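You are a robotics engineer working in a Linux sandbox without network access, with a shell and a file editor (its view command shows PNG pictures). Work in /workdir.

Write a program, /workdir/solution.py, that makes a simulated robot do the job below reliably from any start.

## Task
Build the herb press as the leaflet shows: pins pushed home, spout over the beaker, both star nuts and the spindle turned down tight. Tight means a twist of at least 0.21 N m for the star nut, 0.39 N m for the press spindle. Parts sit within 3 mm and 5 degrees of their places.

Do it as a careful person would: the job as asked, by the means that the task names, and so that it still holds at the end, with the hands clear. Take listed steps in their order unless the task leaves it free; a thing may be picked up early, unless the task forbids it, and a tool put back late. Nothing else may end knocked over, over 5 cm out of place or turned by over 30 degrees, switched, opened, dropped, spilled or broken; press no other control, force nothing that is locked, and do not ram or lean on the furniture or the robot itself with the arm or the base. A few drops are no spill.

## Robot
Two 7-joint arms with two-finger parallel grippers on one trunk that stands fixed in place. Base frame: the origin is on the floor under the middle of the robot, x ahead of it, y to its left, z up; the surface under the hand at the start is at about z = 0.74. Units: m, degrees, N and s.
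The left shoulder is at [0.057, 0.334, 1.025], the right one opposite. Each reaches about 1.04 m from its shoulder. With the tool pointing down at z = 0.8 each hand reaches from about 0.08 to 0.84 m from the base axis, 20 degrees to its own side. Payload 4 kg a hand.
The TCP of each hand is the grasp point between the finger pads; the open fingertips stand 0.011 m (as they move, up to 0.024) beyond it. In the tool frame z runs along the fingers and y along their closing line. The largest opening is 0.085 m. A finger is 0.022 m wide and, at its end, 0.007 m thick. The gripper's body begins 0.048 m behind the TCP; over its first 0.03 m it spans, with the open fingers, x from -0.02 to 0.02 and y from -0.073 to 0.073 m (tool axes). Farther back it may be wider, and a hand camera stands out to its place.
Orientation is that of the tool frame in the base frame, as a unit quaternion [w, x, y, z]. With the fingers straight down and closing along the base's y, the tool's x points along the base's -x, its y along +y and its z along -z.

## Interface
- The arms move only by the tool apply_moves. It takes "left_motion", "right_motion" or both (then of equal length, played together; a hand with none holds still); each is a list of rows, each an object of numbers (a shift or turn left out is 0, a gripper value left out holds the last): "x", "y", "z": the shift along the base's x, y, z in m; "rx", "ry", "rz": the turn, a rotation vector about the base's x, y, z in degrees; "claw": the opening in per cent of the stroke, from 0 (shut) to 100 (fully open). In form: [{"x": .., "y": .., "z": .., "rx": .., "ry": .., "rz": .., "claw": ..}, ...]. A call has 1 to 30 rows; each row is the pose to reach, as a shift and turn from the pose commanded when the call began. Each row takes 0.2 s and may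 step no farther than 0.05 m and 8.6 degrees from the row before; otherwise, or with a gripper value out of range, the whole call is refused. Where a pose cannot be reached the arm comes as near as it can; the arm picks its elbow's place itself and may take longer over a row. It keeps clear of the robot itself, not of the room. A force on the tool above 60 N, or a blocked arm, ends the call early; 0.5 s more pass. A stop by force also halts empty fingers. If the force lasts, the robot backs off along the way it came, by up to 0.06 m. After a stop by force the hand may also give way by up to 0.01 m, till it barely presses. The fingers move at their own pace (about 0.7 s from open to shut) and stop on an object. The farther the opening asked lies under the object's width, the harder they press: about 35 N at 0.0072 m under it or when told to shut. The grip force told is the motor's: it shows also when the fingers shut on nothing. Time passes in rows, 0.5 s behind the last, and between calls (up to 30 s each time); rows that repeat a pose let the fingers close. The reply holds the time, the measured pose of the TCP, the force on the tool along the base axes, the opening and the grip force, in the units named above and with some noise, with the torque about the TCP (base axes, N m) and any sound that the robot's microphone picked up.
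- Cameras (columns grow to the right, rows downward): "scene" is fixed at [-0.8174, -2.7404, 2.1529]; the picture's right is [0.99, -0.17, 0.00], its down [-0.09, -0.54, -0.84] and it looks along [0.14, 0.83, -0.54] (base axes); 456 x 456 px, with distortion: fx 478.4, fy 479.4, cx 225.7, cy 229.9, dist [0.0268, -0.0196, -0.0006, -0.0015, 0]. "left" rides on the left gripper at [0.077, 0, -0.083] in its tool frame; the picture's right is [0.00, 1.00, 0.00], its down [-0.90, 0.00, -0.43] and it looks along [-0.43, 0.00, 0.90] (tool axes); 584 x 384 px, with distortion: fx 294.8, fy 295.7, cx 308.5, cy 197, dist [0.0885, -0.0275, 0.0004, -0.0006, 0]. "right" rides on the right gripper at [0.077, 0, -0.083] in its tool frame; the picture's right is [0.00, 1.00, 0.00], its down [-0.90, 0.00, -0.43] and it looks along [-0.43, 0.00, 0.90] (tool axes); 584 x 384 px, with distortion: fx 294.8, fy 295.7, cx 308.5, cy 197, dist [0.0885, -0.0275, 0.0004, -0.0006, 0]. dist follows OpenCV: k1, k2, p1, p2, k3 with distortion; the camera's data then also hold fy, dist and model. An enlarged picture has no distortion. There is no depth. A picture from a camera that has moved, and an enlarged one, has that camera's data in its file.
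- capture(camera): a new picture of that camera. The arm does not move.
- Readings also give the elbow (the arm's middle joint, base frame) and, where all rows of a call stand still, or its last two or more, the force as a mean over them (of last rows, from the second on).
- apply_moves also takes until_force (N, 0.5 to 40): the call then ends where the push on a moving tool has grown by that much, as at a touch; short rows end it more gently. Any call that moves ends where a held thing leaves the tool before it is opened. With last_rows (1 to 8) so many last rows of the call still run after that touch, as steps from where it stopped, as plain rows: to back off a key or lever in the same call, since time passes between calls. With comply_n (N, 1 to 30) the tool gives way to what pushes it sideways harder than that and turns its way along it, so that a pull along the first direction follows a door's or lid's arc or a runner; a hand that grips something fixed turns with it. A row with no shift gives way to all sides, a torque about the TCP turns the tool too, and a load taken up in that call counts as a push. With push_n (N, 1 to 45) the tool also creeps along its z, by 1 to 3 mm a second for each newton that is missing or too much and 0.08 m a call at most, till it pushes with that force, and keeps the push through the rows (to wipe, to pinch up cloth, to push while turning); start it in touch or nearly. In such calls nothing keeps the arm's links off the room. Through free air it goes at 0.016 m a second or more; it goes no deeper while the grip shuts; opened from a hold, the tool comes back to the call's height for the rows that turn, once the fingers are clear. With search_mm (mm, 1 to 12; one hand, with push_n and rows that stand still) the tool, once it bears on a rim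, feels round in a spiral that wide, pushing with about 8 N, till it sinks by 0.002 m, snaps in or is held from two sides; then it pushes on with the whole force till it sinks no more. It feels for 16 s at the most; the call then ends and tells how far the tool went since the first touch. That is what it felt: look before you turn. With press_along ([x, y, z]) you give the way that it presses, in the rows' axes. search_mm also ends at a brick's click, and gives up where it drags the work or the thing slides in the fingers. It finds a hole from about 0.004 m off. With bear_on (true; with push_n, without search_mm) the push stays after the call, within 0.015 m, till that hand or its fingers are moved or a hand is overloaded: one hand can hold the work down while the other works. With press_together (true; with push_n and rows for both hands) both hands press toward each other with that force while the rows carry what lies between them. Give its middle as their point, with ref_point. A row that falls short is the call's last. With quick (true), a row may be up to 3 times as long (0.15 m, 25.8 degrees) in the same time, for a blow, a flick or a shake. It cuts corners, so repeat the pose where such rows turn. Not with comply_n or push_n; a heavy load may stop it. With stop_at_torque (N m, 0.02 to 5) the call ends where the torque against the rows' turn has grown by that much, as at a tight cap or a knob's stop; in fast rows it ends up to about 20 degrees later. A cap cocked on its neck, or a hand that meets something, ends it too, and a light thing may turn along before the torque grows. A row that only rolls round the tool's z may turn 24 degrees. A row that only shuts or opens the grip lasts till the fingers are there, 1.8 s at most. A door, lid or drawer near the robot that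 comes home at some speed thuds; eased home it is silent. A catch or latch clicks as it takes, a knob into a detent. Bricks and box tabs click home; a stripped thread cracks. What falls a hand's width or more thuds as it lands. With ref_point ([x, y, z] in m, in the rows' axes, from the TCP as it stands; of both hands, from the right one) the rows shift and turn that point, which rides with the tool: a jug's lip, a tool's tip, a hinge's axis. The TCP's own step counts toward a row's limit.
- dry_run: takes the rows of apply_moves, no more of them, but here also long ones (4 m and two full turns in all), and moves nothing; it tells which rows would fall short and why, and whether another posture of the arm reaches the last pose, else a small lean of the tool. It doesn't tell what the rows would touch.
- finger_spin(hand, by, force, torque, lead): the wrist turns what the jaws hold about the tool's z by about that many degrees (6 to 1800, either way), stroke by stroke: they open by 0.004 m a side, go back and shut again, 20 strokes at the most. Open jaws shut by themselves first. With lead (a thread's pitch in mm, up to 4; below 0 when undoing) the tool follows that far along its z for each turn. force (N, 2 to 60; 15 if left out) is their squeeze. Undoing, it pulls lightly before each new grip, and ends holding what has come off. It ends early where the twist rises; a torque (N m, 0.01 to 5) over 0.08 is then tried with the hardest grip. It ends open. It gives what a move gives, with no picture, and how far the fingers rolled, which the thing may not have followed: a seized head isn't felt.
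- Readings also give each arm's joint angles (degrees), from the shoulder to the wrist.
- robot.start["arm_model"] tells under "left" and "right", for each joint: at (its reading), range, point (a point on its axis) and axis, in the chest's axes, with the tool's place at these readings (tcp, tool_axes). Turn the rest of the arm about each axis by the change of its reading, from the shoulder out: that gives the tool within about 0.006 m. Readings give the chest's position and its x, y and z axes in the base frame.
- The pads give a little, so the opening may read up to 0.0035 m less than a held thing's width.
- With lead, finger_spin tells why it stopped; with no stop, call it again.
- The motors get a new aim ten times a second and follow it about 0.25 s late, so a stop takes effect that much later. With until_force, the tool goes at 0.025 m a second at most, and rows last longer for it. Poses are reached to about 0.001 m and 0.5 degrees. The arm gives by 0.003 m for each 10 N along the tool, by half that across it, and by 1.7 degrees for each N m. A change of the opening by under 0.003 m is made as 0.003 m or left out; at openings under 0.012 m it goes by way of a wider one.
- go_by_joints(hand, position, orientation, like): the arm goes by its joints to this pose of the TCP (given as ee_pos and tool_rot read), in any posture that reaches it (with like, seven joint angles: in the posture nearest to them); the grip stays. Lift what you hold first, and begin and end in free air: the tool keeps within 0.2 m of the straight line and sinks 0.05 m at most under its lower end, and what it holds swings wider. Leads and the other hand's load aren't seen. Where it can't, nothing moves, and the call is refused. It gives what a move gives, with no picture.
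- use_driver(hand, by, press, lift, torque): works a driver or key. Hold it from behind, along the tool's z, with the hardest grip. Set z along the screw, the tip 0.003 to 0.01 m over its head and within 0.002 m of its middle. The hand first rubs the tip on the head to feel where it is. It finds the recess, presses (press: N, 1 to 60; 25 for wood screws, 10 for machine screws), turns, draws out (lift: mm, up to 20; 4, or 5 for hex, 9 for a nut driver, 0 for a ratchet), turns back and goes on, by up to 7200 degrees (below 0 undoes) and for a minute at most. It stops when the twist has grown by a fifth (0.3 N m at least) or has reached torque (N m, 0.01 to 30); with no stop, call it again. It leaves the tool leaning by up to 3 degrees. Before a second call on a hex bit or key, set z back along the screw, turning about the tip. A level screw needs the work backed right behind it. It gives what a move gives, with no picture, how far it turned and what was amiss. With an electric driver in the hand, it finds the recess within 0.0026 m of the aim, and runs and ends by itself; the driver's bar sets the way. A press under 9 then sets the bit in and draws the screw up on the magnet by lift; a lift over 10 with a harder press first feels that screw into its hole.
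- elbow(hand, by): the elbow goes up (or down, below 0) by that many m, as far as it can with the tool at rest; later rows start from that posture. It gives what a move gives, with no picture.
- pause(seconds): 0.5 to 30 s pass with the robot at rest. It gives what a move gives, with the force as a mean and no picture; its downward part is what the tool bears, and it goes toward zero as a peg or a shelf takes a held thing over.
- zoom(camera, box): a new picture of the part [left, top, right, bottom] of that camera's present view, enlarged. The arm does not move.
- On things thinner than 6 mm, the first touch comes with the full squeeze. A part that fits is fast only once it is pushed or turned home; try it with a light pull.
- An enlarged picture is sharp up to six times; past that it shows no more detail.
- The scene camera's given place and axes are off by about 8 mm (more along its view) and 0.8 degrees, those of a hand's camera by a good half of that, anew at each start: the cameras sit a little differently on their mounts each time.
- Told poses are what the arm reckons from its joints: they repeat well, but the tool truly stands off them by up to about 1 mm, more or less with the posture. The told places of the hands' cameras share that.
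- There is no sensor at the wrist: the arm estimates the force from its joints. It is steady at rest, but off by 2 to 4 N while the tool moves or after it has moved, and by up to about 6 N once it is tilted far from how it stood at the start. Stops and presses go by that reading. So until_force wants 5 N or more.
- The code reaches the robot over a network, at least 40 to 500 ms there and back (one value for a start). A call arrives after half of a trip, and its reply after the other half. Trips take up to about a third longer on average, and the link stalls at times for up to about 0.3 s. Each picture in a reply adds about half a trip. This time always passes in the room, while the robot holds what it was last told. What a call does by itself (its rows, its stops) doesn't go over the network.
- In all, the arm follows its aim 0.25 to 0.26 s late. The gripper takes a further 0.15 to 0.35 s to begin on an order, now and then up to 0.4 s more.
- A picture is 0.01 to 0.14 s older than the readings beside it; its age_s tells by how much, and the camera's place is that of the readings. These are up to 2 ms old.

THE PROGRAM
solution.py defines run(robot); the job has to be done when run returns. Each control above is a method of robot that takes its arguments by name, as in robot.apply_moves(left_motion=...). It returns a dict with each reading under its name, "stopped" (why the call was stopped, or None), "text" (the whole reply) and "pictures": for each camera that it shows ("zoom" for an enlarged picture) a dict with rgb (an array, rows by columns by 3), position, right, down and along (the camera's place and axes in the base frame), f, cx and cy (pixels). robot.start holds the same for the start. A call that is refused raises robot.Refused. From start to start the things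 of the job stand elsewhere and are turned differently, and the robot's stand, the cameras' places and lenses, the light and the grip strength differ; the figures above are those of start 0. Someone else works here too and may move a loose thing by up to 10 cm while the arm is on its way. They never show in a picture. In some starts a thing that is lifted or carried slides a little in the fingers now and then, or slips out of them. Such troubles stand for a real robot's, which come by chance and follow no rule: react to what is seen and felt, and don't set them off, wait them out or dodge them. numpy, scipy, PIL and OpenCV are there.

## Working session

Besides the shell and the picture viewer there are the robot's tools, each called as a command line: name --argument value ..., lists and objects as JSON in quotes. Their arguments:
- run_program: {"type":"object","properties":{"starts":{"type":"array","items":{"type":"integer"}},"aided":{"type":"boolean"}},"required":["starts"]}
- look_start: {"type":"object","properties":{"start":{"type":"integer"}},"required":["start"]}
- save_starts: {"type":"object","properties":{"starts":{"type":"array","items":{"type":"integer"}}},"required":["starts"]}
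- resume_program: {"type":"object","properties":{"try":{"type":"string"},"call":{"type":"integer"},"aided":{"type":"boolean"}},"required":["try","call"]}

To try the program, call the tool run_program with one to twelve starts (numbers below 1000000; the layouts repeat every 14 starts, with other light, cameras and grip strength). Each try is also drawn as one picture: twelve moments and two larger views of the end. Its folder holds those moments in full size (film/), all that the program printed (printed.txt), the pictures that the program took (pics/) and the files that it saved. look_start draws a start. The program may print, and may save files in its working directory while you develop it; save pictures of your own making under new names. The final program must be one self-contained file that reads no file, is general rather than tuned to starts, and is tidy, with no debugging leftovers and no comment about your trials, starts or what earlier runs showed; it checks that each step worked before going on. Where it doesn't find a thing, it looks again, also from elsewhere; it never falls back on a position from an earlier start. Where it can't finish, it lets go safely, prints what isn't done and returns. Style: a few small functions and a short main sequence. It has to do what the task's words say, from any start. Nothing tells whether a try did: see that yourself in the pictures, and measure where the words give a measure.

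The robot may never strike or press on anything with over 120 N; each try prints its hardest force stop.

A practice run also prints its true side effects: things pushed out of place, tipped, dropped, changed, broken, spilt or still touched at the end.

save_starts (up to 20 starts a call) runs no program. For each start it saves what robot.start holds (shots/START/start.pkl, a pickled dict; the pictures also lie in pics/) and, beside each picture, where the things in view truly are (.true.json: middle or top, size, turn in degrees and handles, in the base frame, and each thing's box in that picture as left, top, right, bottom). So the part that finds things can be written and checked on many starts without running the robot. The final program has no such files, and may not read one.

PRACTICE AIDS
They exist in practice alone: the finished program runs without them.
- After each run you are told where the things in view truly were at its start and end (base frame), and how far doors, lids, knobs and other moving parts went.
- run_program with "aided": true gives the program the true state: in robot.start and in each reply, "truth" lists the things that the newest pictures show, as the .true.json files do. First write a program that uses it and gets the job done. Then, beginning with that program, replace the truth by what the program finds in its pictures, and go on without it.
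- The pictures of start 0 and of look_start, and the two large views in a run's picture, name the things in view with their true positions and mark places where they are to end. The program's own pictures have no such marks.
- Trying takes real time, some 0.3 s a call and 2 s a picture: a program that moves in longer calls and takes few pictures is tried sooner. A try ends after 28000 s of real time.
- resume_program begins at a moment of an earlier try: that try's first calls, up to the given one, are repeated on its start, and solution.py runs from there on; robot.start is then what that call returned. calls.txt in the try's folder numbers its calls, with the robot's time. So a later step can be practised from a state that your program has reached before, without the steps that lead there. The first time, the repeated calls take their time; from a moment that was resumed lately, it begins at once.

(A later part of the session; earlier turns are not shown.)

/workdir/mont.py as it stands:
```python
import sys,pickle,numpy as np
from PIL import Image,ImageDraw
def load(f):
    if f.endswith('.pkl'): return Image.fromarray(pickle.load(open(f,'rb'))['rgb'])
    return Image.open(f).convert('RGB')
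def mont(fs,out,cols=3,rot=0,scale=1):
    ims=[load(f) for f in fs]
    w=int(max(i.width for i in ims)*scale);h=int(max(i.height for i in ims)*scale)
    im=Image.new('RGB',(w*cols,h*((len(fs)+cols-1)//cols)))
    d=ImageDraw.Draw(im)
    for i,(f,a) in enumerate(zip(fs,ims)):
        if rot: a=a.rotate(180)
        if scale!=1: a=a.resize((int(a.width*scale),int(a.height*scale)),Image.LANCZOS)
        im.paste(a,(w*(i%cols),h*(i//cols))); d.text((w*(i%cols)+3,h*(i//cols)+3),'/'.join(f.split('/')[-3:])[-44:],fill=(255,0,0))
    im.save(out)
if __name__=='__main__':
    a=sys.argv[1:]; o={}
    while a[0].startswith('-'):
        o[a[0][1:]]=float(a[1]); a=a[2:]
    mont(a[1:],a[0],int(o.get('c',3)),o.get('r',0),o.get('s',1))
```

```bash
cd /workdir; ls runs/005_start0 runs/007_start0 runs/007_start3 shots/0 shots/0/pics; cat shots/0/pics/000_scene.true.json | head -60; ls v
```

```text
runs/005_start0:
bar_top.pkl
base_front.pkl
base_top.pkl
basket_side.pkl
basket_top.pkl
beaker_side.pkl
beaker_top.pkl
calls.txt
film
film.png
nut_side.pkl
nut_top.pkl
pan_side.pkl
pan_top.pkl
pics
pins_side.pkl
pins_top.pkl
plate_side.pkl
plate_top.pkl
printed.txt
sockR_front.pkl
sockR_top.pkl
solution.py
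spindle_side.pkl
spindle_top.pkl
upr_side.pkl
upr_stud.pkl
upr_top.pkl

runs/007_start0:
cal_left0.pkl
cal_left1.pkl
cal_left2.pkl
cal_left3.pkl
cal_right0.pkl
cal_right1.pkl
cal_right2.pkl
cal_right3.pkl
calls.txt
film
film.png
g_180_100.pkl
g_270_100.pkl
g_90_0.pkl
g_90_100.pkl
g_90_30.pkl
g_90_60.pkl
pics
printed.txt
solution.py
sv_left0.pkl
sv_left1.pkl
sv_left2.pkl
sv_left3.pkl
sv_right0.pkl
sv_right1.pkl
sv_right2.pkl
sv_right3.pkl

runs/007_start3:
cal_left0.pkl
cal_left1.pkl
cal_left2.pkl
cal_left3.pkl
cal_right0.pkl
cal_right1.pkl
cal_right2.pkl
cal_right3.pkl
calls.txt
film
film.png
pics
printed.txt
solution.py
sv_left0.pkl
sv_left1.pkl
sv_left2.pkl
sv_left3.pkl
sv_right0.pkl
sv_right1.pkl
sv_right2.pkl
sv_right3.pkl

shots/0:
pics
start.pkl

shots/0/pics:
000_left.json
000_left.png
000_left.true.json
000_right.json
000_right.png
000_right.true.json
000_scene.json
000_scene.png
000_scene.true.json
{"time_s": 0.0, "things": [{"name": "steel upright", "centre": [0.653, 0.509, 0.838], "size": [0.02, 0.012, 0.18], "yaw": -81.0, "tilt": 0, "foot_top_z": [0.748, 0.928], "box": [346, 121, 351, 137]}, {"name": "locking pin", "centre": [0.478, -0.28, 0.757], "size": [0.018, 0.018, 0.068], "yaw": -109.0, "tilt": 90, "foot_top_z": [0.747, 0.767], "box": [361, 187, 373, 191]}, {"name": "steel upright", "centre": [0.662, 0.455, 0.838], "size": [0.02, 0.012, 0.18], "yaw": -81.0, "tilt": 0, "foot_top_z": [0.748, 0.928], "box": [350, 120, 354, 140]}, {"name": "locking pin", "centre": [0.46, -0.333, 0.757], "size": [0.018, 0.018, 0.068], "yaw": -109.0, "tilt": 90, "foot_top_z": [0.747, 0.767], "box": [362, 192, 374, 195]}, {"name": "small beaker", "centre": [0.415, -0.012, 0.765], "size": [0.043, 0.043, 0.051], "yaw": 7.0, "tilt": 0, "foot_top_z": [0.74, 0.791], "box": [339, 165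, 346, 175]}, {"name": "juice pan", "centre": [0.591, -0.12, 0.756], "size": [0.117, 0.15, 0.033], "yaw": -95.0, "tilt": 0, "foot_top_z": [0.74, 0.773], "box": [362, 170, 386, 182]}, {"name": "perforated basket", "centre": [0.611, -0.25, 0.775], "size": [0.076, 0.076, 0.07], "yaw": 106.0, "tilt": 0, "foot_top_z": [0.74, 0.81], "box": [379, 175, 393, 191]}, {"name": "pressure plate", "centre": [0.438, -0.144, 0.756], "size": [0.069, 0.069, 0.032], "yaw": -110.0, "tilt": 0, "foot_top_z": [0.74, 0.772], "box": [347, 177, 357, 185]}, {"name": "press crossbar", "centre": [0.374, 0.134, 0.748], "size": [0.2, 0.034, 0.016], "yaw": -102.0, "tilt": 0, "foot_top_z": [0.74, 0.756], "box": [324, 157, 333, 171]}, {"name": "star nut", "centre": [0.599, 0.266, 0.75], "size": [0.033, 0.029, 0.02], "yaw": -150.0, "tilt": 0, "foot_top_z": [0.74, 0.76]}, {"name": "star nut", "centre": [0.773, 0.265, 0.75], "size": [0.033, 0.029, 0.02], "yaw": 130.0, "tilt": 0, "foot_top_z": [0.74, 0.76]}, {"name": "press spindle", "centre": [0.502, 0.419, 0.751], "size": [0.116, 0.026, 0.089], "yaw": -108.0, "tilt": 85, "foot_top_z": [0.735, 0.768], "box": [326, 142, 338, 149]}, {"name": "drilled rest", "centre": [0.666, 0.425, 0.76], "size": [0.23, 0.08, 0.04], "yaw": -81.0, "tilt": 0, "foot_top_z": [0.74, 0.78], "box": [340, 134, 366, 152]}, {"name": "herb press base", "centre": [0.565, 0.1, 0.774], "size": [0.21, 0.185, 0.068], "yaw": -90.0, "tilt": 0, "foot_top_z": [0.74, 0.808], "box": [339, 152, 375, 172]}, {"name": "pin cradle", "centre": [0.464, -0.305, 0.749], "size": [0.1, 0.071, 0.019], "yaw": -109.0, "tilt": 0, "foot_top_z": [0.74, 0.759], "box": [360, 188, 373, 198]}]}a.png
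b.png
starts0.png
starts1.png
starts2.png
```

View /workdir/start0/pics/000_scene.png

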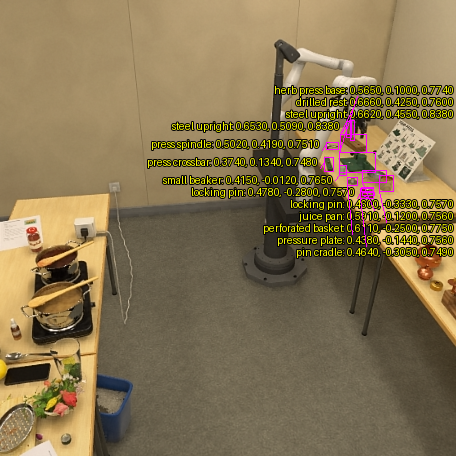

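```bash
cd /workdir; python3 mont.py -c 3 v/a.png runs/007_start3/sv_*.pkl runs/007_start3/cal_left0.pkl; cat runs/007_start3/solution.py | tail -30; ls pics
```

```text
                if claw is not None: rows[-1]['claw']=claw
            o=s.robot.apply_moves(**{s.name+'_motion':rows},**k); s.read(o,q[5])
            if o['stopped'] or 'reach' in o['text']: print('!!',s.name,o['stopped'],[l for l in o['text'].split('\n') if 'reach' in l]); break
        return o
    def shot(s,name,box=(0,0,584,384)):
        p=s.robot.zoom(camera=s.name,box=list(box))['pictures']['zoom']; p['tool']=s.pose; p['hand']=s.name; p['width']=s.o[s.name+'_gripper_width']; p['joints']=s.o[s.name+'_joint angles']
        pickle.dump(p,open(name+'.pkl','wb')); return p
def view(P,yaw,lean,az,dist,a=15):
    q=np.r_[0,0,0,lean*np.sin(np.radians(az)),-lean*np.cos(np.radians(az)),yaw]; T=tool_pose(q); a=np.radians(a)
    q[:3]=np.array(P)-T[:3,:3]@(np.array([-np.sin(a),0,np.cos(a)])*dist+CAM); return q
def run(robot):
    L,Rr=Hand(robot,'left'),Hand(robot,'right')
    truth={t['name']:t for t in robot.start['truth']}
    B=np.array(truth['herb press base']['centre']); B[2]=.76
    for h in (L,Rr): h.go(np.r_[h.state[:2],1.1,0,0,0],[.4,.42*h.side,1.1,0,0,0])
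    for h in (L,Rr):
        for i,(x,y) in enumerate([(.42,.38),(.42,.10),(.62,.10),(.62,.42)]):
            h.go([x,y*h.side,1.1,0,-25,180*h.side]); h.shot(f'sv_{h.name}{i}')
        az=np.degrees(np.arctan2(B[1]-.33*h.side,B[0]-.06))
        for i,(u,lean) in enumerate([(280,25),(180,35),(180,15),(70,25)]):
            q=view(B,az+u*h.side,lean,az,.36); h.go(q); e1=h.state-q; h.go(q); print(h.name,(e1*[1e3,1e3,1e3,1,1,1]).round(1),((h.state-q)*[1e3,1e3,1e3,1,1,1]).round(1),h.o[h.name+'_joint angles'])
            h.shot(f'cal_{h.name}{i}',(130,30,470,260))
        h.go([.4,.42*h.side,1.1,0,0,90*h.side])
    if abs(B[0]-.565)<.003 and abs(B[1]-.1)<.01 :
        L.go([.5,.2,1.1,0,0,180])
        Rr.go([.45,-.3,1.2,0,0,-270]); Rr.go(view([.5,.2,1.18],-270,64.6,90,.5,25.4))
        for yaw,claws in ((180,(100,)),(90,(100,60,30,0)),(270,(100,))):
            for c in claws:
                L.go([.5,.2,1.1,0,0,yaw],claw=c);L.go(*[[.5,.2,1.1,0,0,yaw]]*3)
                p=Rr.shot(f'g_{yaw}_{c}',(180,100,440,280)); p['other']=L.pose; p['ow']=L.o['left_gripper_width']; pickle.dump(p,open(f'g_{yaw}_{c}.pkl','wb'))
```

View /workdir/v/a.png

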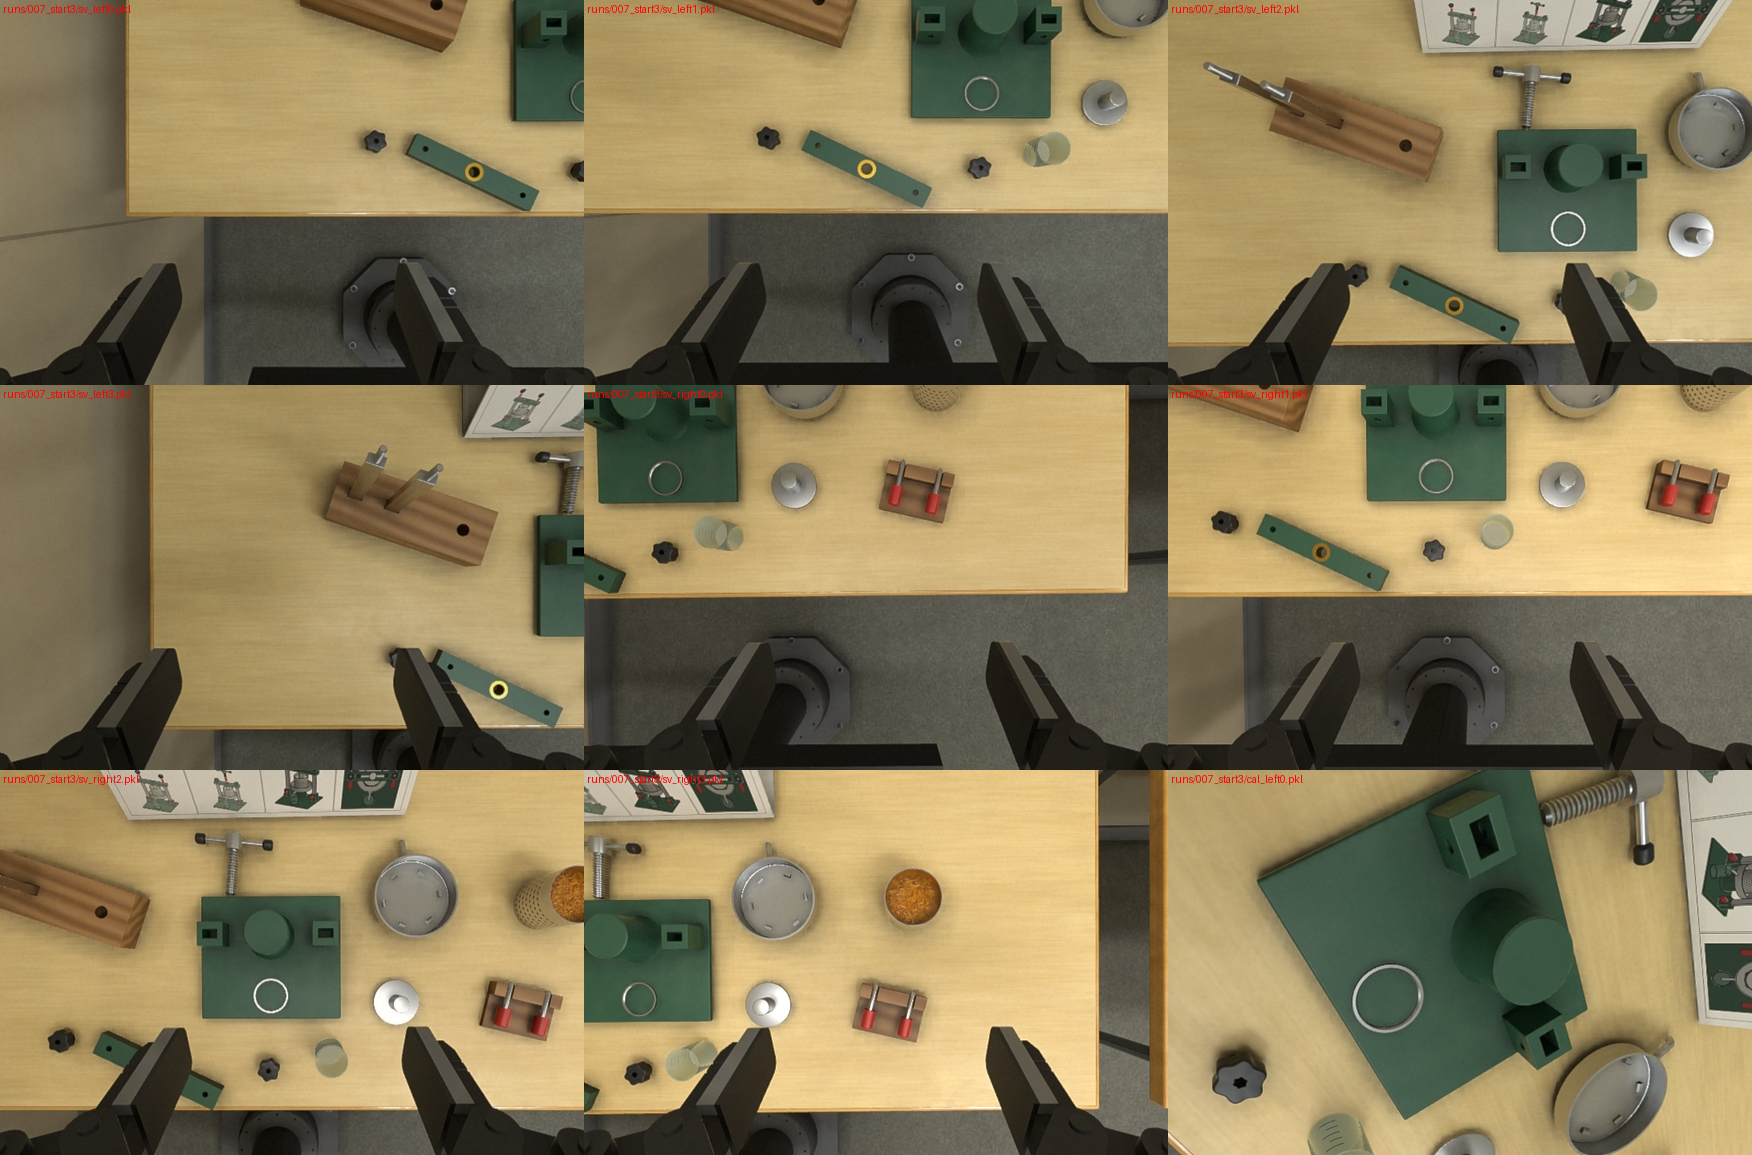

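View /workdir/v/starts1.png

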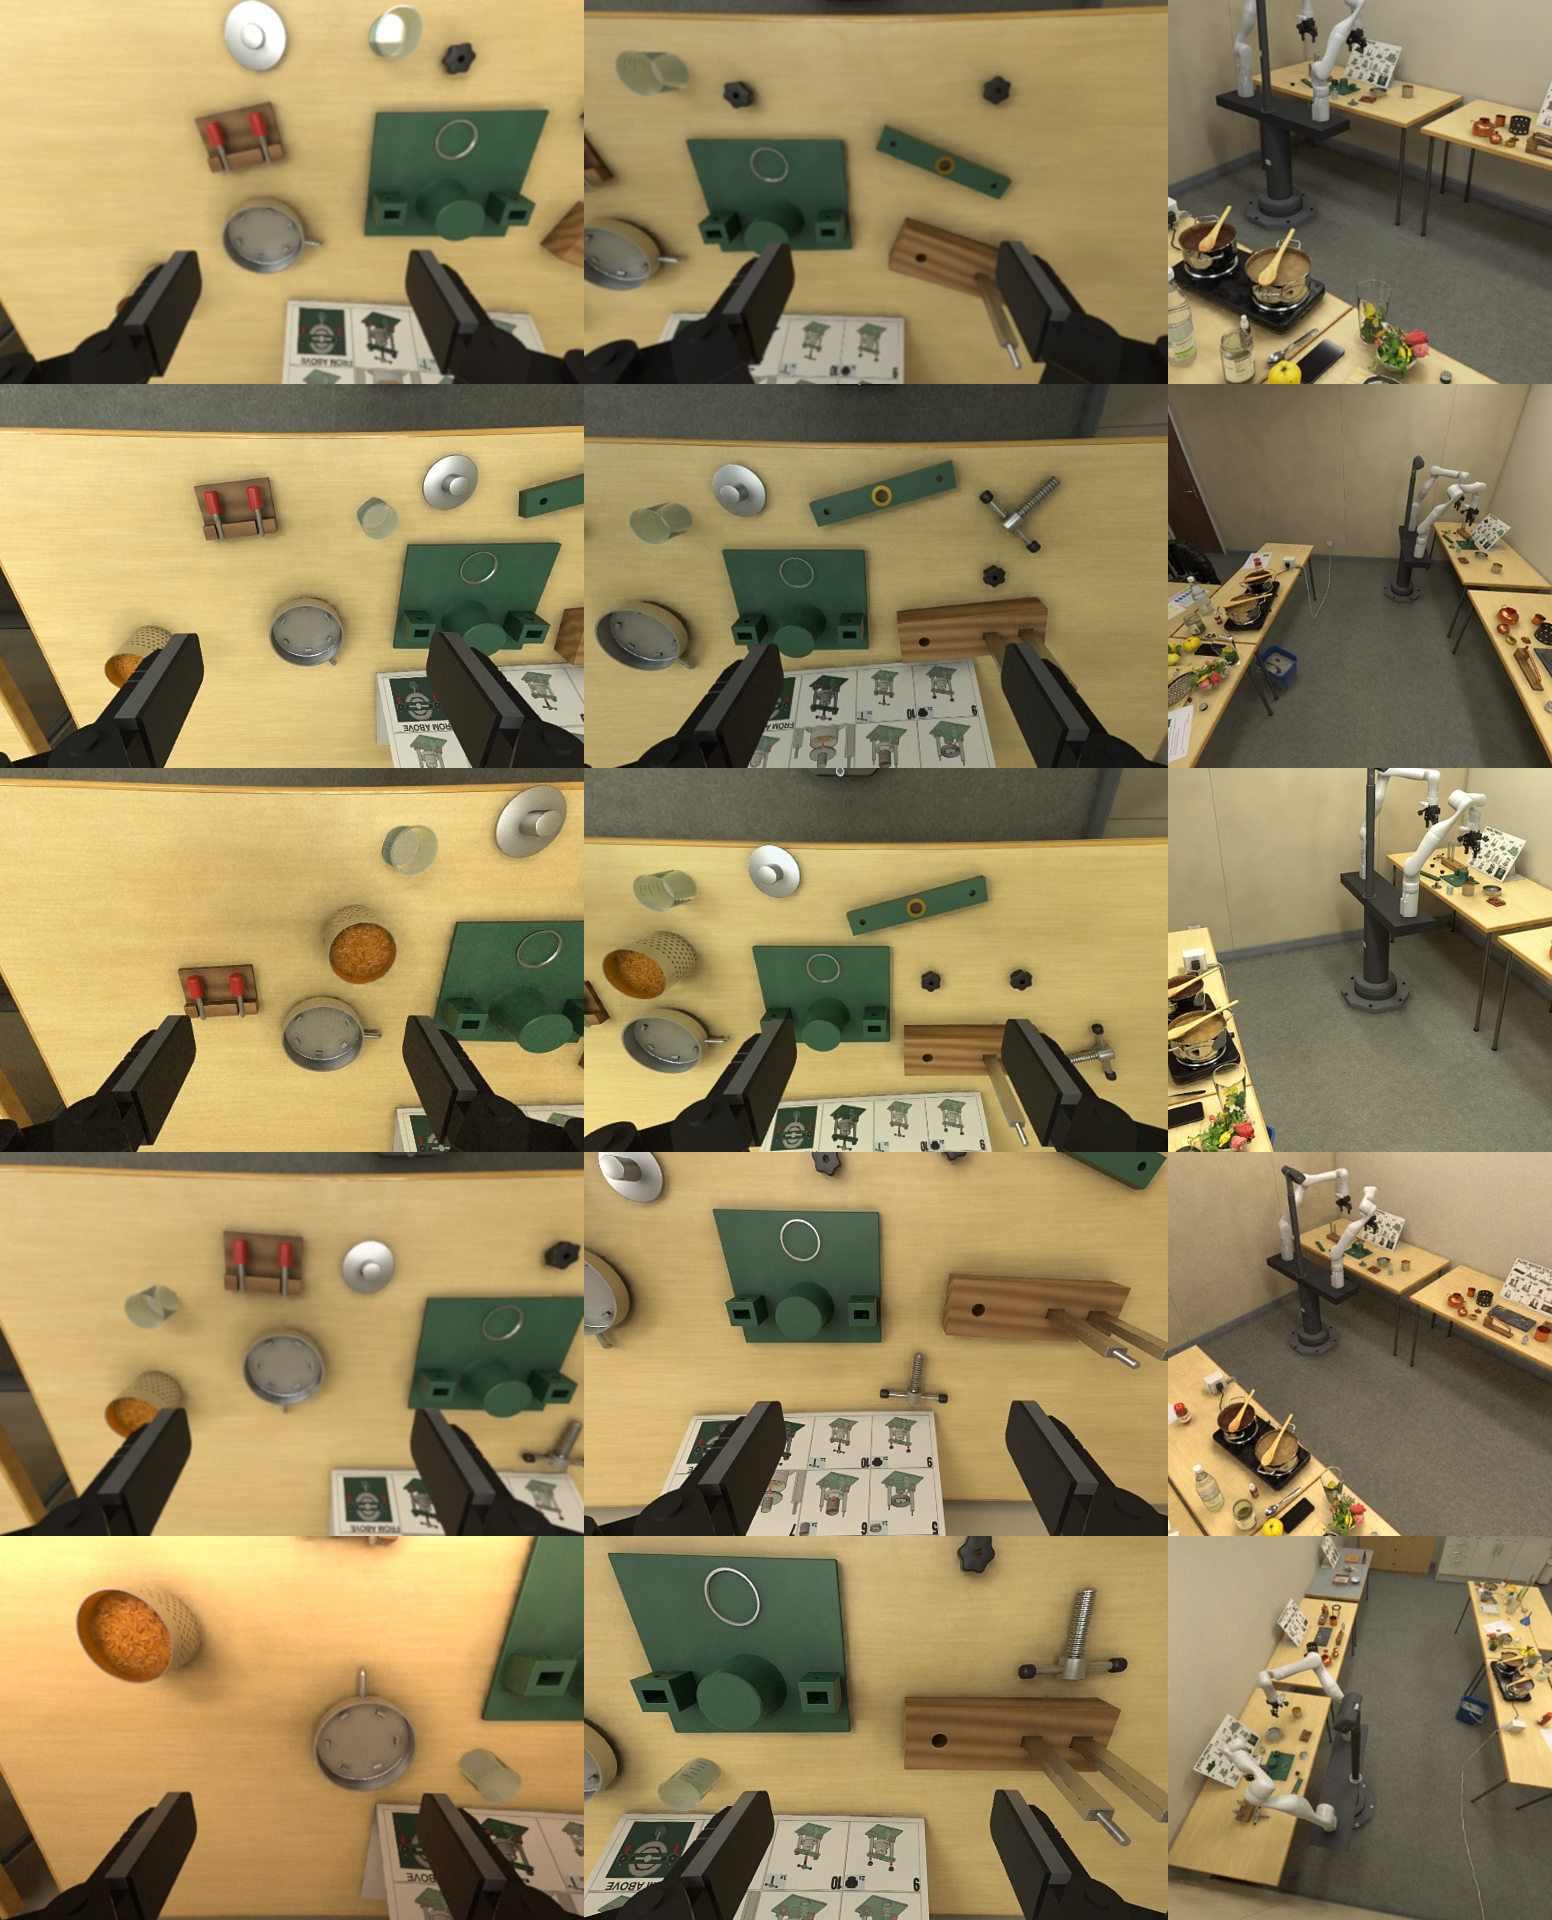

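```bash
cd /workdir; python3 - <<'E'
import pickle,glob,numpy as np
np.set_printoptions(precision=4,suppress=True,linewidth=170)
for s in range(14):
    o=pickle.load(open(f'shots/{s}/start.pkl','rb'))
    print(s,o['chest position'],np.round(o['chest axes'][0],3),o['left_ee_pos'],o['right_ee_pos'],o['left_joint angles'],o['right_joint angles'])
print(o.keys())
print(o['arm_model']['left'])
print({k:(v if k!='rgb' else v.shape) for k,v in o['pictures']['left'].items()})
for f in sorted(glob.glob('runs/007_start3/*.pkl')):
    d=pickle.load(open(f,'rb')); print(f,d['joints'],d['rgb'].shape,round(d['f'],1))
E
```

```text
0 [-0.0001, 0.0, 1.0248] [1. 0. 0.] [0.5006, 0.3236, 1.0335] [0.4488, -0.1003, 1.0505] [-36.3, 30.1, -60.2, 84.4, 26.2, 80.6, 155.3] [9.8, 22.9, -31.2, 80.4, 11.8, 80.0, 139.0]
1 [-0.0002, -0.0, 1.0248] [1. 0. 0.] [0.4773, 0.2594, 0.9992] [0.5043, -0.2026, 1.0498] [-11.1, 20.8, -28.6, 92.7, 10.4, 69.2, 160.4] [-13.5, 28.5, -48.6, 78.0, 21.2, 82.7, 145.8]
2 [-0.0001, 0.0, 1.0249] [1. 0. 0.] [0.4024, 0.2214, 1.0971] [0.4301, -0.1618, 1.0908] [-38.0, 19.9, -76.4, 88.6, 19.3, 86.7, 141.3] [-9.3, 18.4, -47.2, 82.3, 13.5, 85.1, 142.5]
3 [-0.0001, -0.0, 1.0247] [1. 0. 0.] [0.4572, 0.0491, 0.9946] [0.4722, -0.2693, 1.053] [22.9, 28.0, -19.5, 81.0, 9.5, 72.5, 136.8] [-37.0, 33.0, -76.3, 86.0, 32.1, 86.0, 140.7]
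4 [0.0, -0.0001, 1.0247] [1. 0. 0.] [0.5016, 0.208, 1.0025] [0.4168, -0.1939, 1.0745] [-10.5, 27.8, -40.3, 85.4, 18.3, 73.6, 148.2] [-18.0, 15.6, -50.5, 89.0, 12.0, 81.0, 146.7]
5 [-0.0001, 0.0002, 1.0246] [1. 0. 0.] [0.4418, 0.1267, 1.0647] [0.4853, -0.2437, 1.0478] [6.3, 19.9, -31.3, 81.8, 10.4, 81.2, 142.3] [-27.8, 29.7, -63.6, 83.7, 26.6, 82.8, 143.9]
6 [-0.0001, -0.0, 1.0249] [1. 0. 0.] [0.4492, 0.0977, 1.0929] [0.4554, -0.2979, 1.0821] [15.1, 21.3, -24.2, 73.4, 8.6, 87.0, 141.8] [-44.7, 31.6, -82.6, 85.1, 31.4, 90.3, 143.3]
7 [0.0, -0.0, 1.0248] [1. 0. 0.] [0.4305, 0.1628, 1.0872] [0.485, -0.2454, 1.0231] [-3.9, 16.7, -38.3, 83.0, 10.3, 83.9, 145.6] [-29.9, 33.2, -68.2, 87.1, 31.0, 80.7, 139.8]
8 [-0.0, 0.0003, 1.0249] [1. 0. 0.] [0.5385, 0.0735, 1.0952] [0.4369, -0.3226, 1.0687] [19.3, 34.6, -20.0, 51.3, 11.3, 95.7, 145.1] [-52.1, 35.2, -91.1, 90.3, 35.2, 90.5, 141.0]
9 [-0.0002, 0.0001, 1.0248] [1. 0. 0.] [0.5211, 0.1534, 1.0043] [0.5458, -0.3081, 0.997] [-3.1, 32.9, -41.4, 77.7, 21.6, 77.3, 141.6] [-30.9, 39.5, -62.0, 80.0, 34.6, 80.7, 149.2]
10 [-0.0, 0.0001, 1.0248] [1. 0. 0.] [0.5238, 0.1441, 1.0129] [0.4667, -0.2794, 1.0569] [-1.9, 33.6, -42.2, 75.2, 22.3, 79.4, 140.6] [-39.7, 32.7, -78.2, 86.7, 32.0, 86.4, 141.4]
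11 [-0.0, 0.0, 1.0248] [1. 0. 0.] [0.4502, 0.0932, 1.0545] [0.5069, -0.3691, 1.0156] [16.4, 22.1, -22.1, 79.1, 8.3, 80.4, 141.6] [28.8, 25.6, 51.4, 88.1, -20.3, 76.0, -155.3]
12 [-0.0001, 0.0001, 1.0249] [1. 0. 0.] [0.5147, 0.1721, 1.0217] [0.4695, -0.2741, 1.0055] [-4.6, 30.0, -39.4, 78.0, 18.8, 78.6, 145.3] [-37.8, 35.3, -75.1, 93.0, 34.7, 79.0, 138.3]
13 [0.0, 0.0, 1.0251] [1. 0. 0.] [0.472, 0.2691, 1.0222] [0.433, -0.155, 1.0655] [-37.0, 35.2, -76.3, 90.2, 34.5, 81.9, 138.1] [-6.0, 19.1, -43.3, 85.3, 13.1, 80.7, 142.1]
dict_keys(['stopped', 'text', 'time', 'left_ee_pos', 'left_tool_rot', 'left_force', 'left_moment', 'left_gripper_width', 'left_finger_force', 'left_joint angles', 'left_elbow', 'right_ee_pos', 'right_tool_rot', 'right_force', 'right_moment', 'right_gripper_width', 'right_finger_force', 'right_joint angles', 'right_elbow', 'chest position', 'chest axes', 'pictures', 'arm_model'])
{'at': [-37.01, 35.2, -76.26, 90.25, 34.46, 81.94, 138.13], 'range': [[-175.0, 175.0], [-126.0, 126.0], [-175.0, 175.0], [2.0, 145.0], [-175.0, 175.0], [-117.0, 117.0], [-175.0, 175.0]], 'point': [[0.06, 0.33, -0.1284], [0.0568, 0.3343, 0.0], [0.1498, 0.4124, 0.1719], [0.2435, 0.4811, 0.3474], [0.3941, 0.3393, 0.3217], [0.4721, 0.2692, 0.3068], [0.472, 0.2691, 0.1394]], 'axis': [[0.0, 0.0, -1.0], [-0.602, 0.7985, 0.0], [0.4603, 0.347, 0.8172], [0.4909, 0.6675, -0.5599], [0.7378, -0.6603, -0.1404], [0.667, 0.7451, 0.0003], [0.0001, 0.0004, -1.0]], 'slides': [False, False, False, False, False, False, False], 'tcp': [0.472, 0.2692, -0.0027], 'tool_axes': [[-1.0, -0.0007, -0.0001], [-0.0007, 1.0, 0.0004], [0.0001, 0.0004, -1.0]]}
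{'position': array([0.3951, 0.2699, 1.1053]), 'right': array([-0.0008,  1.    ,  0.0005]), 'down': array([0.9024, 0.0005, 0.4311]), 'along': array([ 0.4311,  0.0007, -0.9024]), 'f': 294.8, 'cx': 308.5, 'cy': 197.0, 'fy': 295.7, 'dist': array([ 0.0885, -0.0275,  0.0004, -0.0006,  0.    ]), 'model': 'radial', 'age_s': 0.025, 'rgb': (384, 584, 3)}
runs/007_start3/cal_left0.pkl [-110.3, -62.3, -77.5, 86.4, -82.4, 87.6, -47.0] (385, 584, 3) 504.3
runs/007_start3/cal_left1.pkl [-101.7, -61.4, -77.0, 103.9, -90.3, 78.1, 63.7] (385, 584, 3) 504.3
runs/007_start3/cal_left2.pkl [-123.1, -61.6, -85.3, 54.4, -77.1, 96.8, 32.5] (385, 584, 3) 504.3
runs/007_start3/cal_left3.pkl [-105.7, -56.4, -85.3, 86.8, -75.0, 78.8, 158.8] (385, 584, 3) 504.3
runs/007_start3/cal_right0.pkl [-119.3, -31.1, -116.9, 95.6, -46.4, 51.6, -58.4] (385, 584, 3) 504.3
runs/007_start3/cal_right1.pkl [-130.5, -17.0, -144.1, 112.9, -39.3, 22.3, 39.7] (385, 584, 3) 504.3
runs/007_start3/cal_right2.pkl [-137.8, -36.5, -141.1, 67.7, -27.3, 68.8, 19.8] (385, 584, 3) 504.3
runs/007_start3/cal_right3.pkl [-134.8, -21.8, -150.3, 96.5, -19.5, 40.9, 127.2] (385, 584, 3) 504.3
runs/007_start3/sv_left0.pkl [-100.2, -26.8, -53.0, 110.2, -41.8, 71.4, 55.5] (385, 584, 3) 305.7
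runs/007_start3/sv_left1.pkl [-85.3, -55.0, -54.5, 97.9, -56.2, 90.4, 21.9] (385, 584, 3) 305.7
runs/007_start3/sv_left2.pkl [-117.5, -55.1, -75.4, 69.3, -67.2, 89.5, 16.7] (385, 584, 3) 305.7
runs/007_start3/sv_left3.pkl [-149.3, -44.5, -83.9, 79.3, -66.2, 87.5, 54.4] (385, 584, 3) 305.7
runs/007_start3/sv_right0.pkl [-139.2, 13.1, -135.0, 109.7, 8.4, 55.1, 1.8] (385, 584, 3) 305.7
runs/007_start3/sv_right1.pkl [-114.3, -3.1, -153.3, 98.9, 16.2, 59.7, -45.0] (385, 584, 3) 305.7
runs/007_start3/sv_right2.pkl [-136.1, -26.4, -149.0, 70.5, -6.5, 62.2, -16.5] (385, 584, 3) 305.7
runs/007_start3/sv_right3.pkl [-161.8, -23.3, -130.0, 79.9, -31.6, 63.5, 34.8] (385, 584, 3) 305.7
```

```bash
cd /workdir; for i in 5 6 9 10 11 12 13; do echo "--- $i"; cat t/$i.py; done
```

```text
--- 5
def run(robot):
    L,R=Hand(robot,'left'),Hand(robot,'right')
    base=T('base',yawed(0.3,(.6145,.105,.74)))
    R.go(up(R.state,.1),view([.6,.1,.76],0,10,0,.36)); p=look(R,'base'); print(fit(base,[p],[.003,.003,0,0,0,1],reach=.003),base.pose[:3,3],yaw_of(base.pose)); draw(p,[base])
    B=base.pose
    ups=[T('upright',B@frame((0,.08*s,.01))) for s in SIDES]
    t=T('beaker',frame((.415,-.012,.74)))
    pick(R,t,frame((0,0,.042))@DOWN,0,66,38.5,'beaker',lift=.1)
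    seat=B@frame((-.09,0,.01)); q=at(t,seat,0); R.go(up(q,.1),up(q,.012)); p=look(R,'beaker3'); t.pose=R.pose@t.held; draw(p,[t,base],[t])
    R.go(up(q,-.004),step=.002,until_force=6); rep(R,'down'); off(R,t,seat); grip(R,60); rel(R,(0,0,.08),step=.02); seated(R,t,seat,'beaker4'); rel(R,(0,0,.12))
    t=T('pan',yawed(-5,(.607,-.121,.74)))
    pick(R,t,frame((.0572,0,.033-.014+.024))@yawed(-90)@DOWN,-90,24,0,'pan',spread=(.003,.003,0,0,0,3),lift=.26)
    P=(R.pose@t.held)[:3,3]
    L.go([.4,.35,1.1,0,0,180],view(P,180-90,-70,90,.3,25.4)+[0,0,0,0,0,0]); rep(L,'L'); p=look(L,'panside',(170,100,450,290)); t.pose=R.pose@t.held; draw(p,[t])
    L.go([.4,.42,1.1,0,0,90])
    seat=B@frame((0,0,.058)); q=at(t,seat,-90); R.go(up(q,.2),up(q,.025)); p=look(R,'pan3'); t.pose=R.pose@t.held; draw(p,[t,base],[t])
    R.go(up(q,-.008),step=.002,until_force=6); rep(R,'down'); off(R,t,seat); grip(R,22); rel(R,(0,0,.08),step=.02); seated(R,t,seat,'pan4',spread=(.002,.002,.004,1,1,2)); rel(R,(0,0,.12))
--- 6
def run(robot):
    L,R=Hand(robot,'left'),Hand(robot,'right')
    B=yawed(0.2,(.6145,.105,.74)); base=T('base',B)
    t=T('pan',yawed(-5,(.607,-.121,.74)))
    pick(R,t,yawed(-135)@frame((.0572,0,.033-.014+.024))@yawed(90)@DOWN,-45,24,0,'pan',spread=(.003,.003,0,0,0,1),lift=.2)
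    P=(R.pose@t.held)[:3,3]
    L.go([.4,.35,1.1,0,0,180],view(P+[0,0,.015],90,-100,90,.3,25.4)); rep(L,'L'); p=look(L,'panside',(200,120,420,270)); t.pose=R.pose@t.held; draw(p,[t])
    L.go([.4,.42,1.1,0,0,90])
    seat=B@frame((0,0,.058)); q=at(t,seat,-45); R.go(up(R.state,-.11),up(q,.04)+[-.12,-.12,0,0,0,0],up(q,.04)+[-.1,0,0,0,0,0],up(q,.04),up(q,.02)); p=look(R,'pan3'); t.pose=R.pose@t.held; draw(p,[t,base],[t])
    R.go(up(q,-.008),step=.002,until_force=6); rep(R,'down'); off(R,t,seat); grip(R,22); rel(R,(0,0,.08),step=.02); seated(R,t,seat,'pan4',spread=(.002,.002,.004,1,1,2)); rel(R,(-.05,-.1,.05))
    pan=t
    t=T('basket',frame((.611,-.25,.74)))
    pick(R,t,frame((0,0,.062))@yawed(-60)@DOWN,-60,85,72,'basket',lift=.1)
    seat=B@frame((0,0,.071)); q=at(t,seat,-60); R.go(up(q,.04)+[-.12,-.12,0,0,0,0],up(q,.04)+[-.1,0,0,0,0,0],up(q,.04),up(q,.02)); p=look(R,'basket3'); t.pose=R.pose@t.held; draw(p,[t,pan],[t])
    R.go(up(q,-.008),step=.002,until_force=6); rep(R,'down'); off(R,t,seat); grip(R,85); rel(R,(0,0,.04),step=.02); rel(R,(-.02,0,0)); seated(R,t,seat,'basket4'); rel(R,(-.1,-.1,.02))
    basket=t
    t=T('plate',frame((.438,-.144,.74)))
    pick(R,t,frame((0,0,.032))@yawed(-60)@DOWN,-60,45,0,'plate',lift=.15)
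    seat=B@frame((0,0,.126)); q=at(t,seat,-60); R.go(up(q,.03)+[-.1,0,0,0,0,0],up(q,.03),up(q,.02)); p=look(R,'plate3'); t.pose=R.pose@t.held; draw(p,[t,basket],[t])
    R.go(up(q,-.012),step=.002,until_force=6); rep(R,'down'); off(R,t,seat); grip(R,38); rel(R,(0,0,.04),step=.02); rel(R,(-.02,0,0)); seated(R,t,seat,'plate4',[basket]); rel(R,(-.1,-.1,.02))
    R.go([.4,-.42,1.1,0,0,-60])
    L.go([.4,.35,1.1,0,0,180],view(B[:3,3]+[0,0,.1],180,60,-40,.3,25.4)); p=look(L,'side',(170,80,450,300)); draw(p,[pan,basket,t],[pan,basket])
--- 9
def run(robot):
    L,R=Hand(robot,'left'),Hand(robot,'right'); L.read(robot.start,0)
    print([k for k in robot.start], robot.start['stopped'])
    rel(L,(0,0,0,0,0,100)); grip(L,0); rep(L,'grip')
    for i in range(16):
        L.go(L.state+[0,0,0,0,0,-4],L.state+[0,0,0,0,0,-4],L.state+[0,0,0,0,0,-4]); rep(L,'turn')
        if i%4==3: o=robot.capture(camera='left'); print(truth(o,'nut')[0],truth(o,'base'),truth(o,'crossbar'))
--- 10
def run(robot):
    L,R=Hand(robot,'left'),Hand(robot,'right'); L.read(robot.start,0)
    for k in range(8):
        grip(L,44,3); L.go(L.state+[0,0,0,0,0,120]); grip(L,0,4); rep(L,'grip')
        o=L.go(L.state+[0,0,-.00125/3,0,0,-120],stop_at_torque=.4); rep(L,'stroke')
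        c=robot.capture(camera='left'); print(truth(c,'nut')[0])
        if o['stopped']: break
    for i in range(14):
        L.go(L.state+[0,0,0,0,0,-2],L.state+[0,0,0,0,0,-2],L.state+[0,0,0,0,0,-2]); rep(L,'turn')
        if i%4==3: o=robot.capture(camera='left'); print(truth(o,'nut')[0],truth(o,'base'),truth(o,'crossbar'))
--- 11
def run(robot):
    L,R=Hand(robot,'left'),Hand(robot,'right'); L.read(robot.start,0)
    grip(L,50,3); rel(L,(0,0,.07))
    bar=T('crossbar',yawed(0,(.615,.105,.904)))
    ps=[]
    for i,(yaw,lean,az) in enumerate([(90,15,-20),(180,30,-20)]):
        L.go(view([.615,.105,.92],yaw,lean,az,.25,15)); ps.append(look(L,f'bar{i}',(100,0,500,270)))
    print(fit(bar,ps,[.002,.002,.001,0,0,1]),bar.pose[:3,3],yaw_of(bar.pose)); draw(ps[0],[bar])
    t=T('spindle',yawed(-18,(.472,.429,.753))@frame(turn=(0,-85,0))@frame((0,0,-.076)))
    G=frame((0,0,.037),(0,45,0))@yawed(180)@DOWN@frame((0,0,-.0205))
    G2=frame((0,0,.037),(0,45,0))@DOWN@frame((0,0,-.0205))
    for g in (G,G2): print(tool_state(t.pose@g,180),(t.pose@g)[:3,0])
    pick(L,t,G,162,40,0,'sp',spread=(.003,.003,.0005,2,2,3),lift=.25)
    seat=bar.pose@frame((0,0,.016)); q=at(t,seat@yawed(160),0); print(q)
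    L.go(np.r_[L.state[:3],q[3:]],up(q,.05),up(q,.008)); p=look(L,'sp3'); t.pose=L.pose@t.held; draw(p,[t,bar],[t])
    L.go(up(q,-.02),step=.002,until_force=6); rep(L,'down'); off(L,t,seat@yawed(160)); p=look(L,'sp4'); print(truth(robot.capture(camera='left'),'spindle'))
    grip(L,36); p=look(L,'sp5'); print(truth(robot.capture(camera='left'),'spindle'))
    robot.pause(seconds=3);print(truth(robot.capture(camera='left'),'spindle'))
--- 12
def run(robot):
    L,R=Hand(robot,'left'),Hand(robot,'right'); L.read(robot.start,0)
    rel(L,-L.pose[:3,2]*.07,step=.02)
    c=np.array([.6145,.1055]); z=.9865; bar=80.
    def q(z,yaw): return np.r_[c+[-.0013,.0006],z,-5,-11,yaw]
    for k in range(12):
        y0=bar-30+180*np.floor((280-(bar-30))/180)
        L.go(up(L.state,.0),np.r_[L.state[:2],z+.045,L.state[3:]],q(z+.045,y0),claw=50/.852)
        L.go(q(z+.0067,y0),step=.01)
        if k==0: look(L,'t0')
        o=L.go(q(z+.0047,y0-207),stop_at_torque=.3); rep(L,'stroke')
        turned=y0-L.state[5]-27; bar-=turned; z-=.004*turned/360
        print(truth(robot.capture(camera='left'),'spindle'),wrap(bar))
        if o['stopped']: break
        L.go(L.state+[0,0,0,0,0,27])
    for i in range(16):
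        L.go(L.state+[0,0,0,0,0,-4],L.state+[0,0,0,0,0,-4],L.state+[0,0,0,0,0,-4]); rep(L,'turn')
        if i%4==3: o=robot.capture(camera='left'); print(truth(o,'spindle'),truth(o,'base'),truth(o,'plate'))
        if L.o['left_moment'][2]>1.1: break
    look(L,'t1')
--- 13
def run(robot):
    L,R=Hand(robot,'left'),Hand(robot,'right'); L.read(robot.start,0)
    L.go(L.state+[0,0,0,0,0,27])
    c=np.array([.6145,.1055]); z=.9815; bar=-135.
    def q(z,yaw): return np.r_[c+[-.0013,.0006],z,-5,-11,yaw]
    for k in range(20):
        y0=bar-30+180*np.floor((280-(bar-30))/180)
        L.go(up(L.state,.0),np.r_[L.state[:2],z+.045,L.state[3:]],q(z+.045,y0),claw=50/.852)
        L.go(q(z+.0067,y0),step=.01)
        if k==0: look(L,'t0')
        o=L.go(q(z+.0047,y0-207),stop_at_torque=.5); rep(L,'stroke')
        turned=y0-L.state[5]-27; bar-=turned; z-=.002*turned/360
        print(truth(robot.capture(camera='left'),'spindle'),wrap(bar))
        if o['stopped']: break
        L.go(L.state+[0,0,0,0,0,27])
    for i in range(16):
        L.go(L.state+[0,0,0,0,0,-2],L.state+[0,0,0,0,0,-2],L.state+[0,0,0,0,0,-2]); rep(L,'turn')
        if i%4==3: o=robot.capture(camera='left'); print(truth(o,'spindle'),truth(o,'base'),truth(o,'plate'))
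        if L.o['left_moment'][2]>1.1: break
    look(L,'t1')
```

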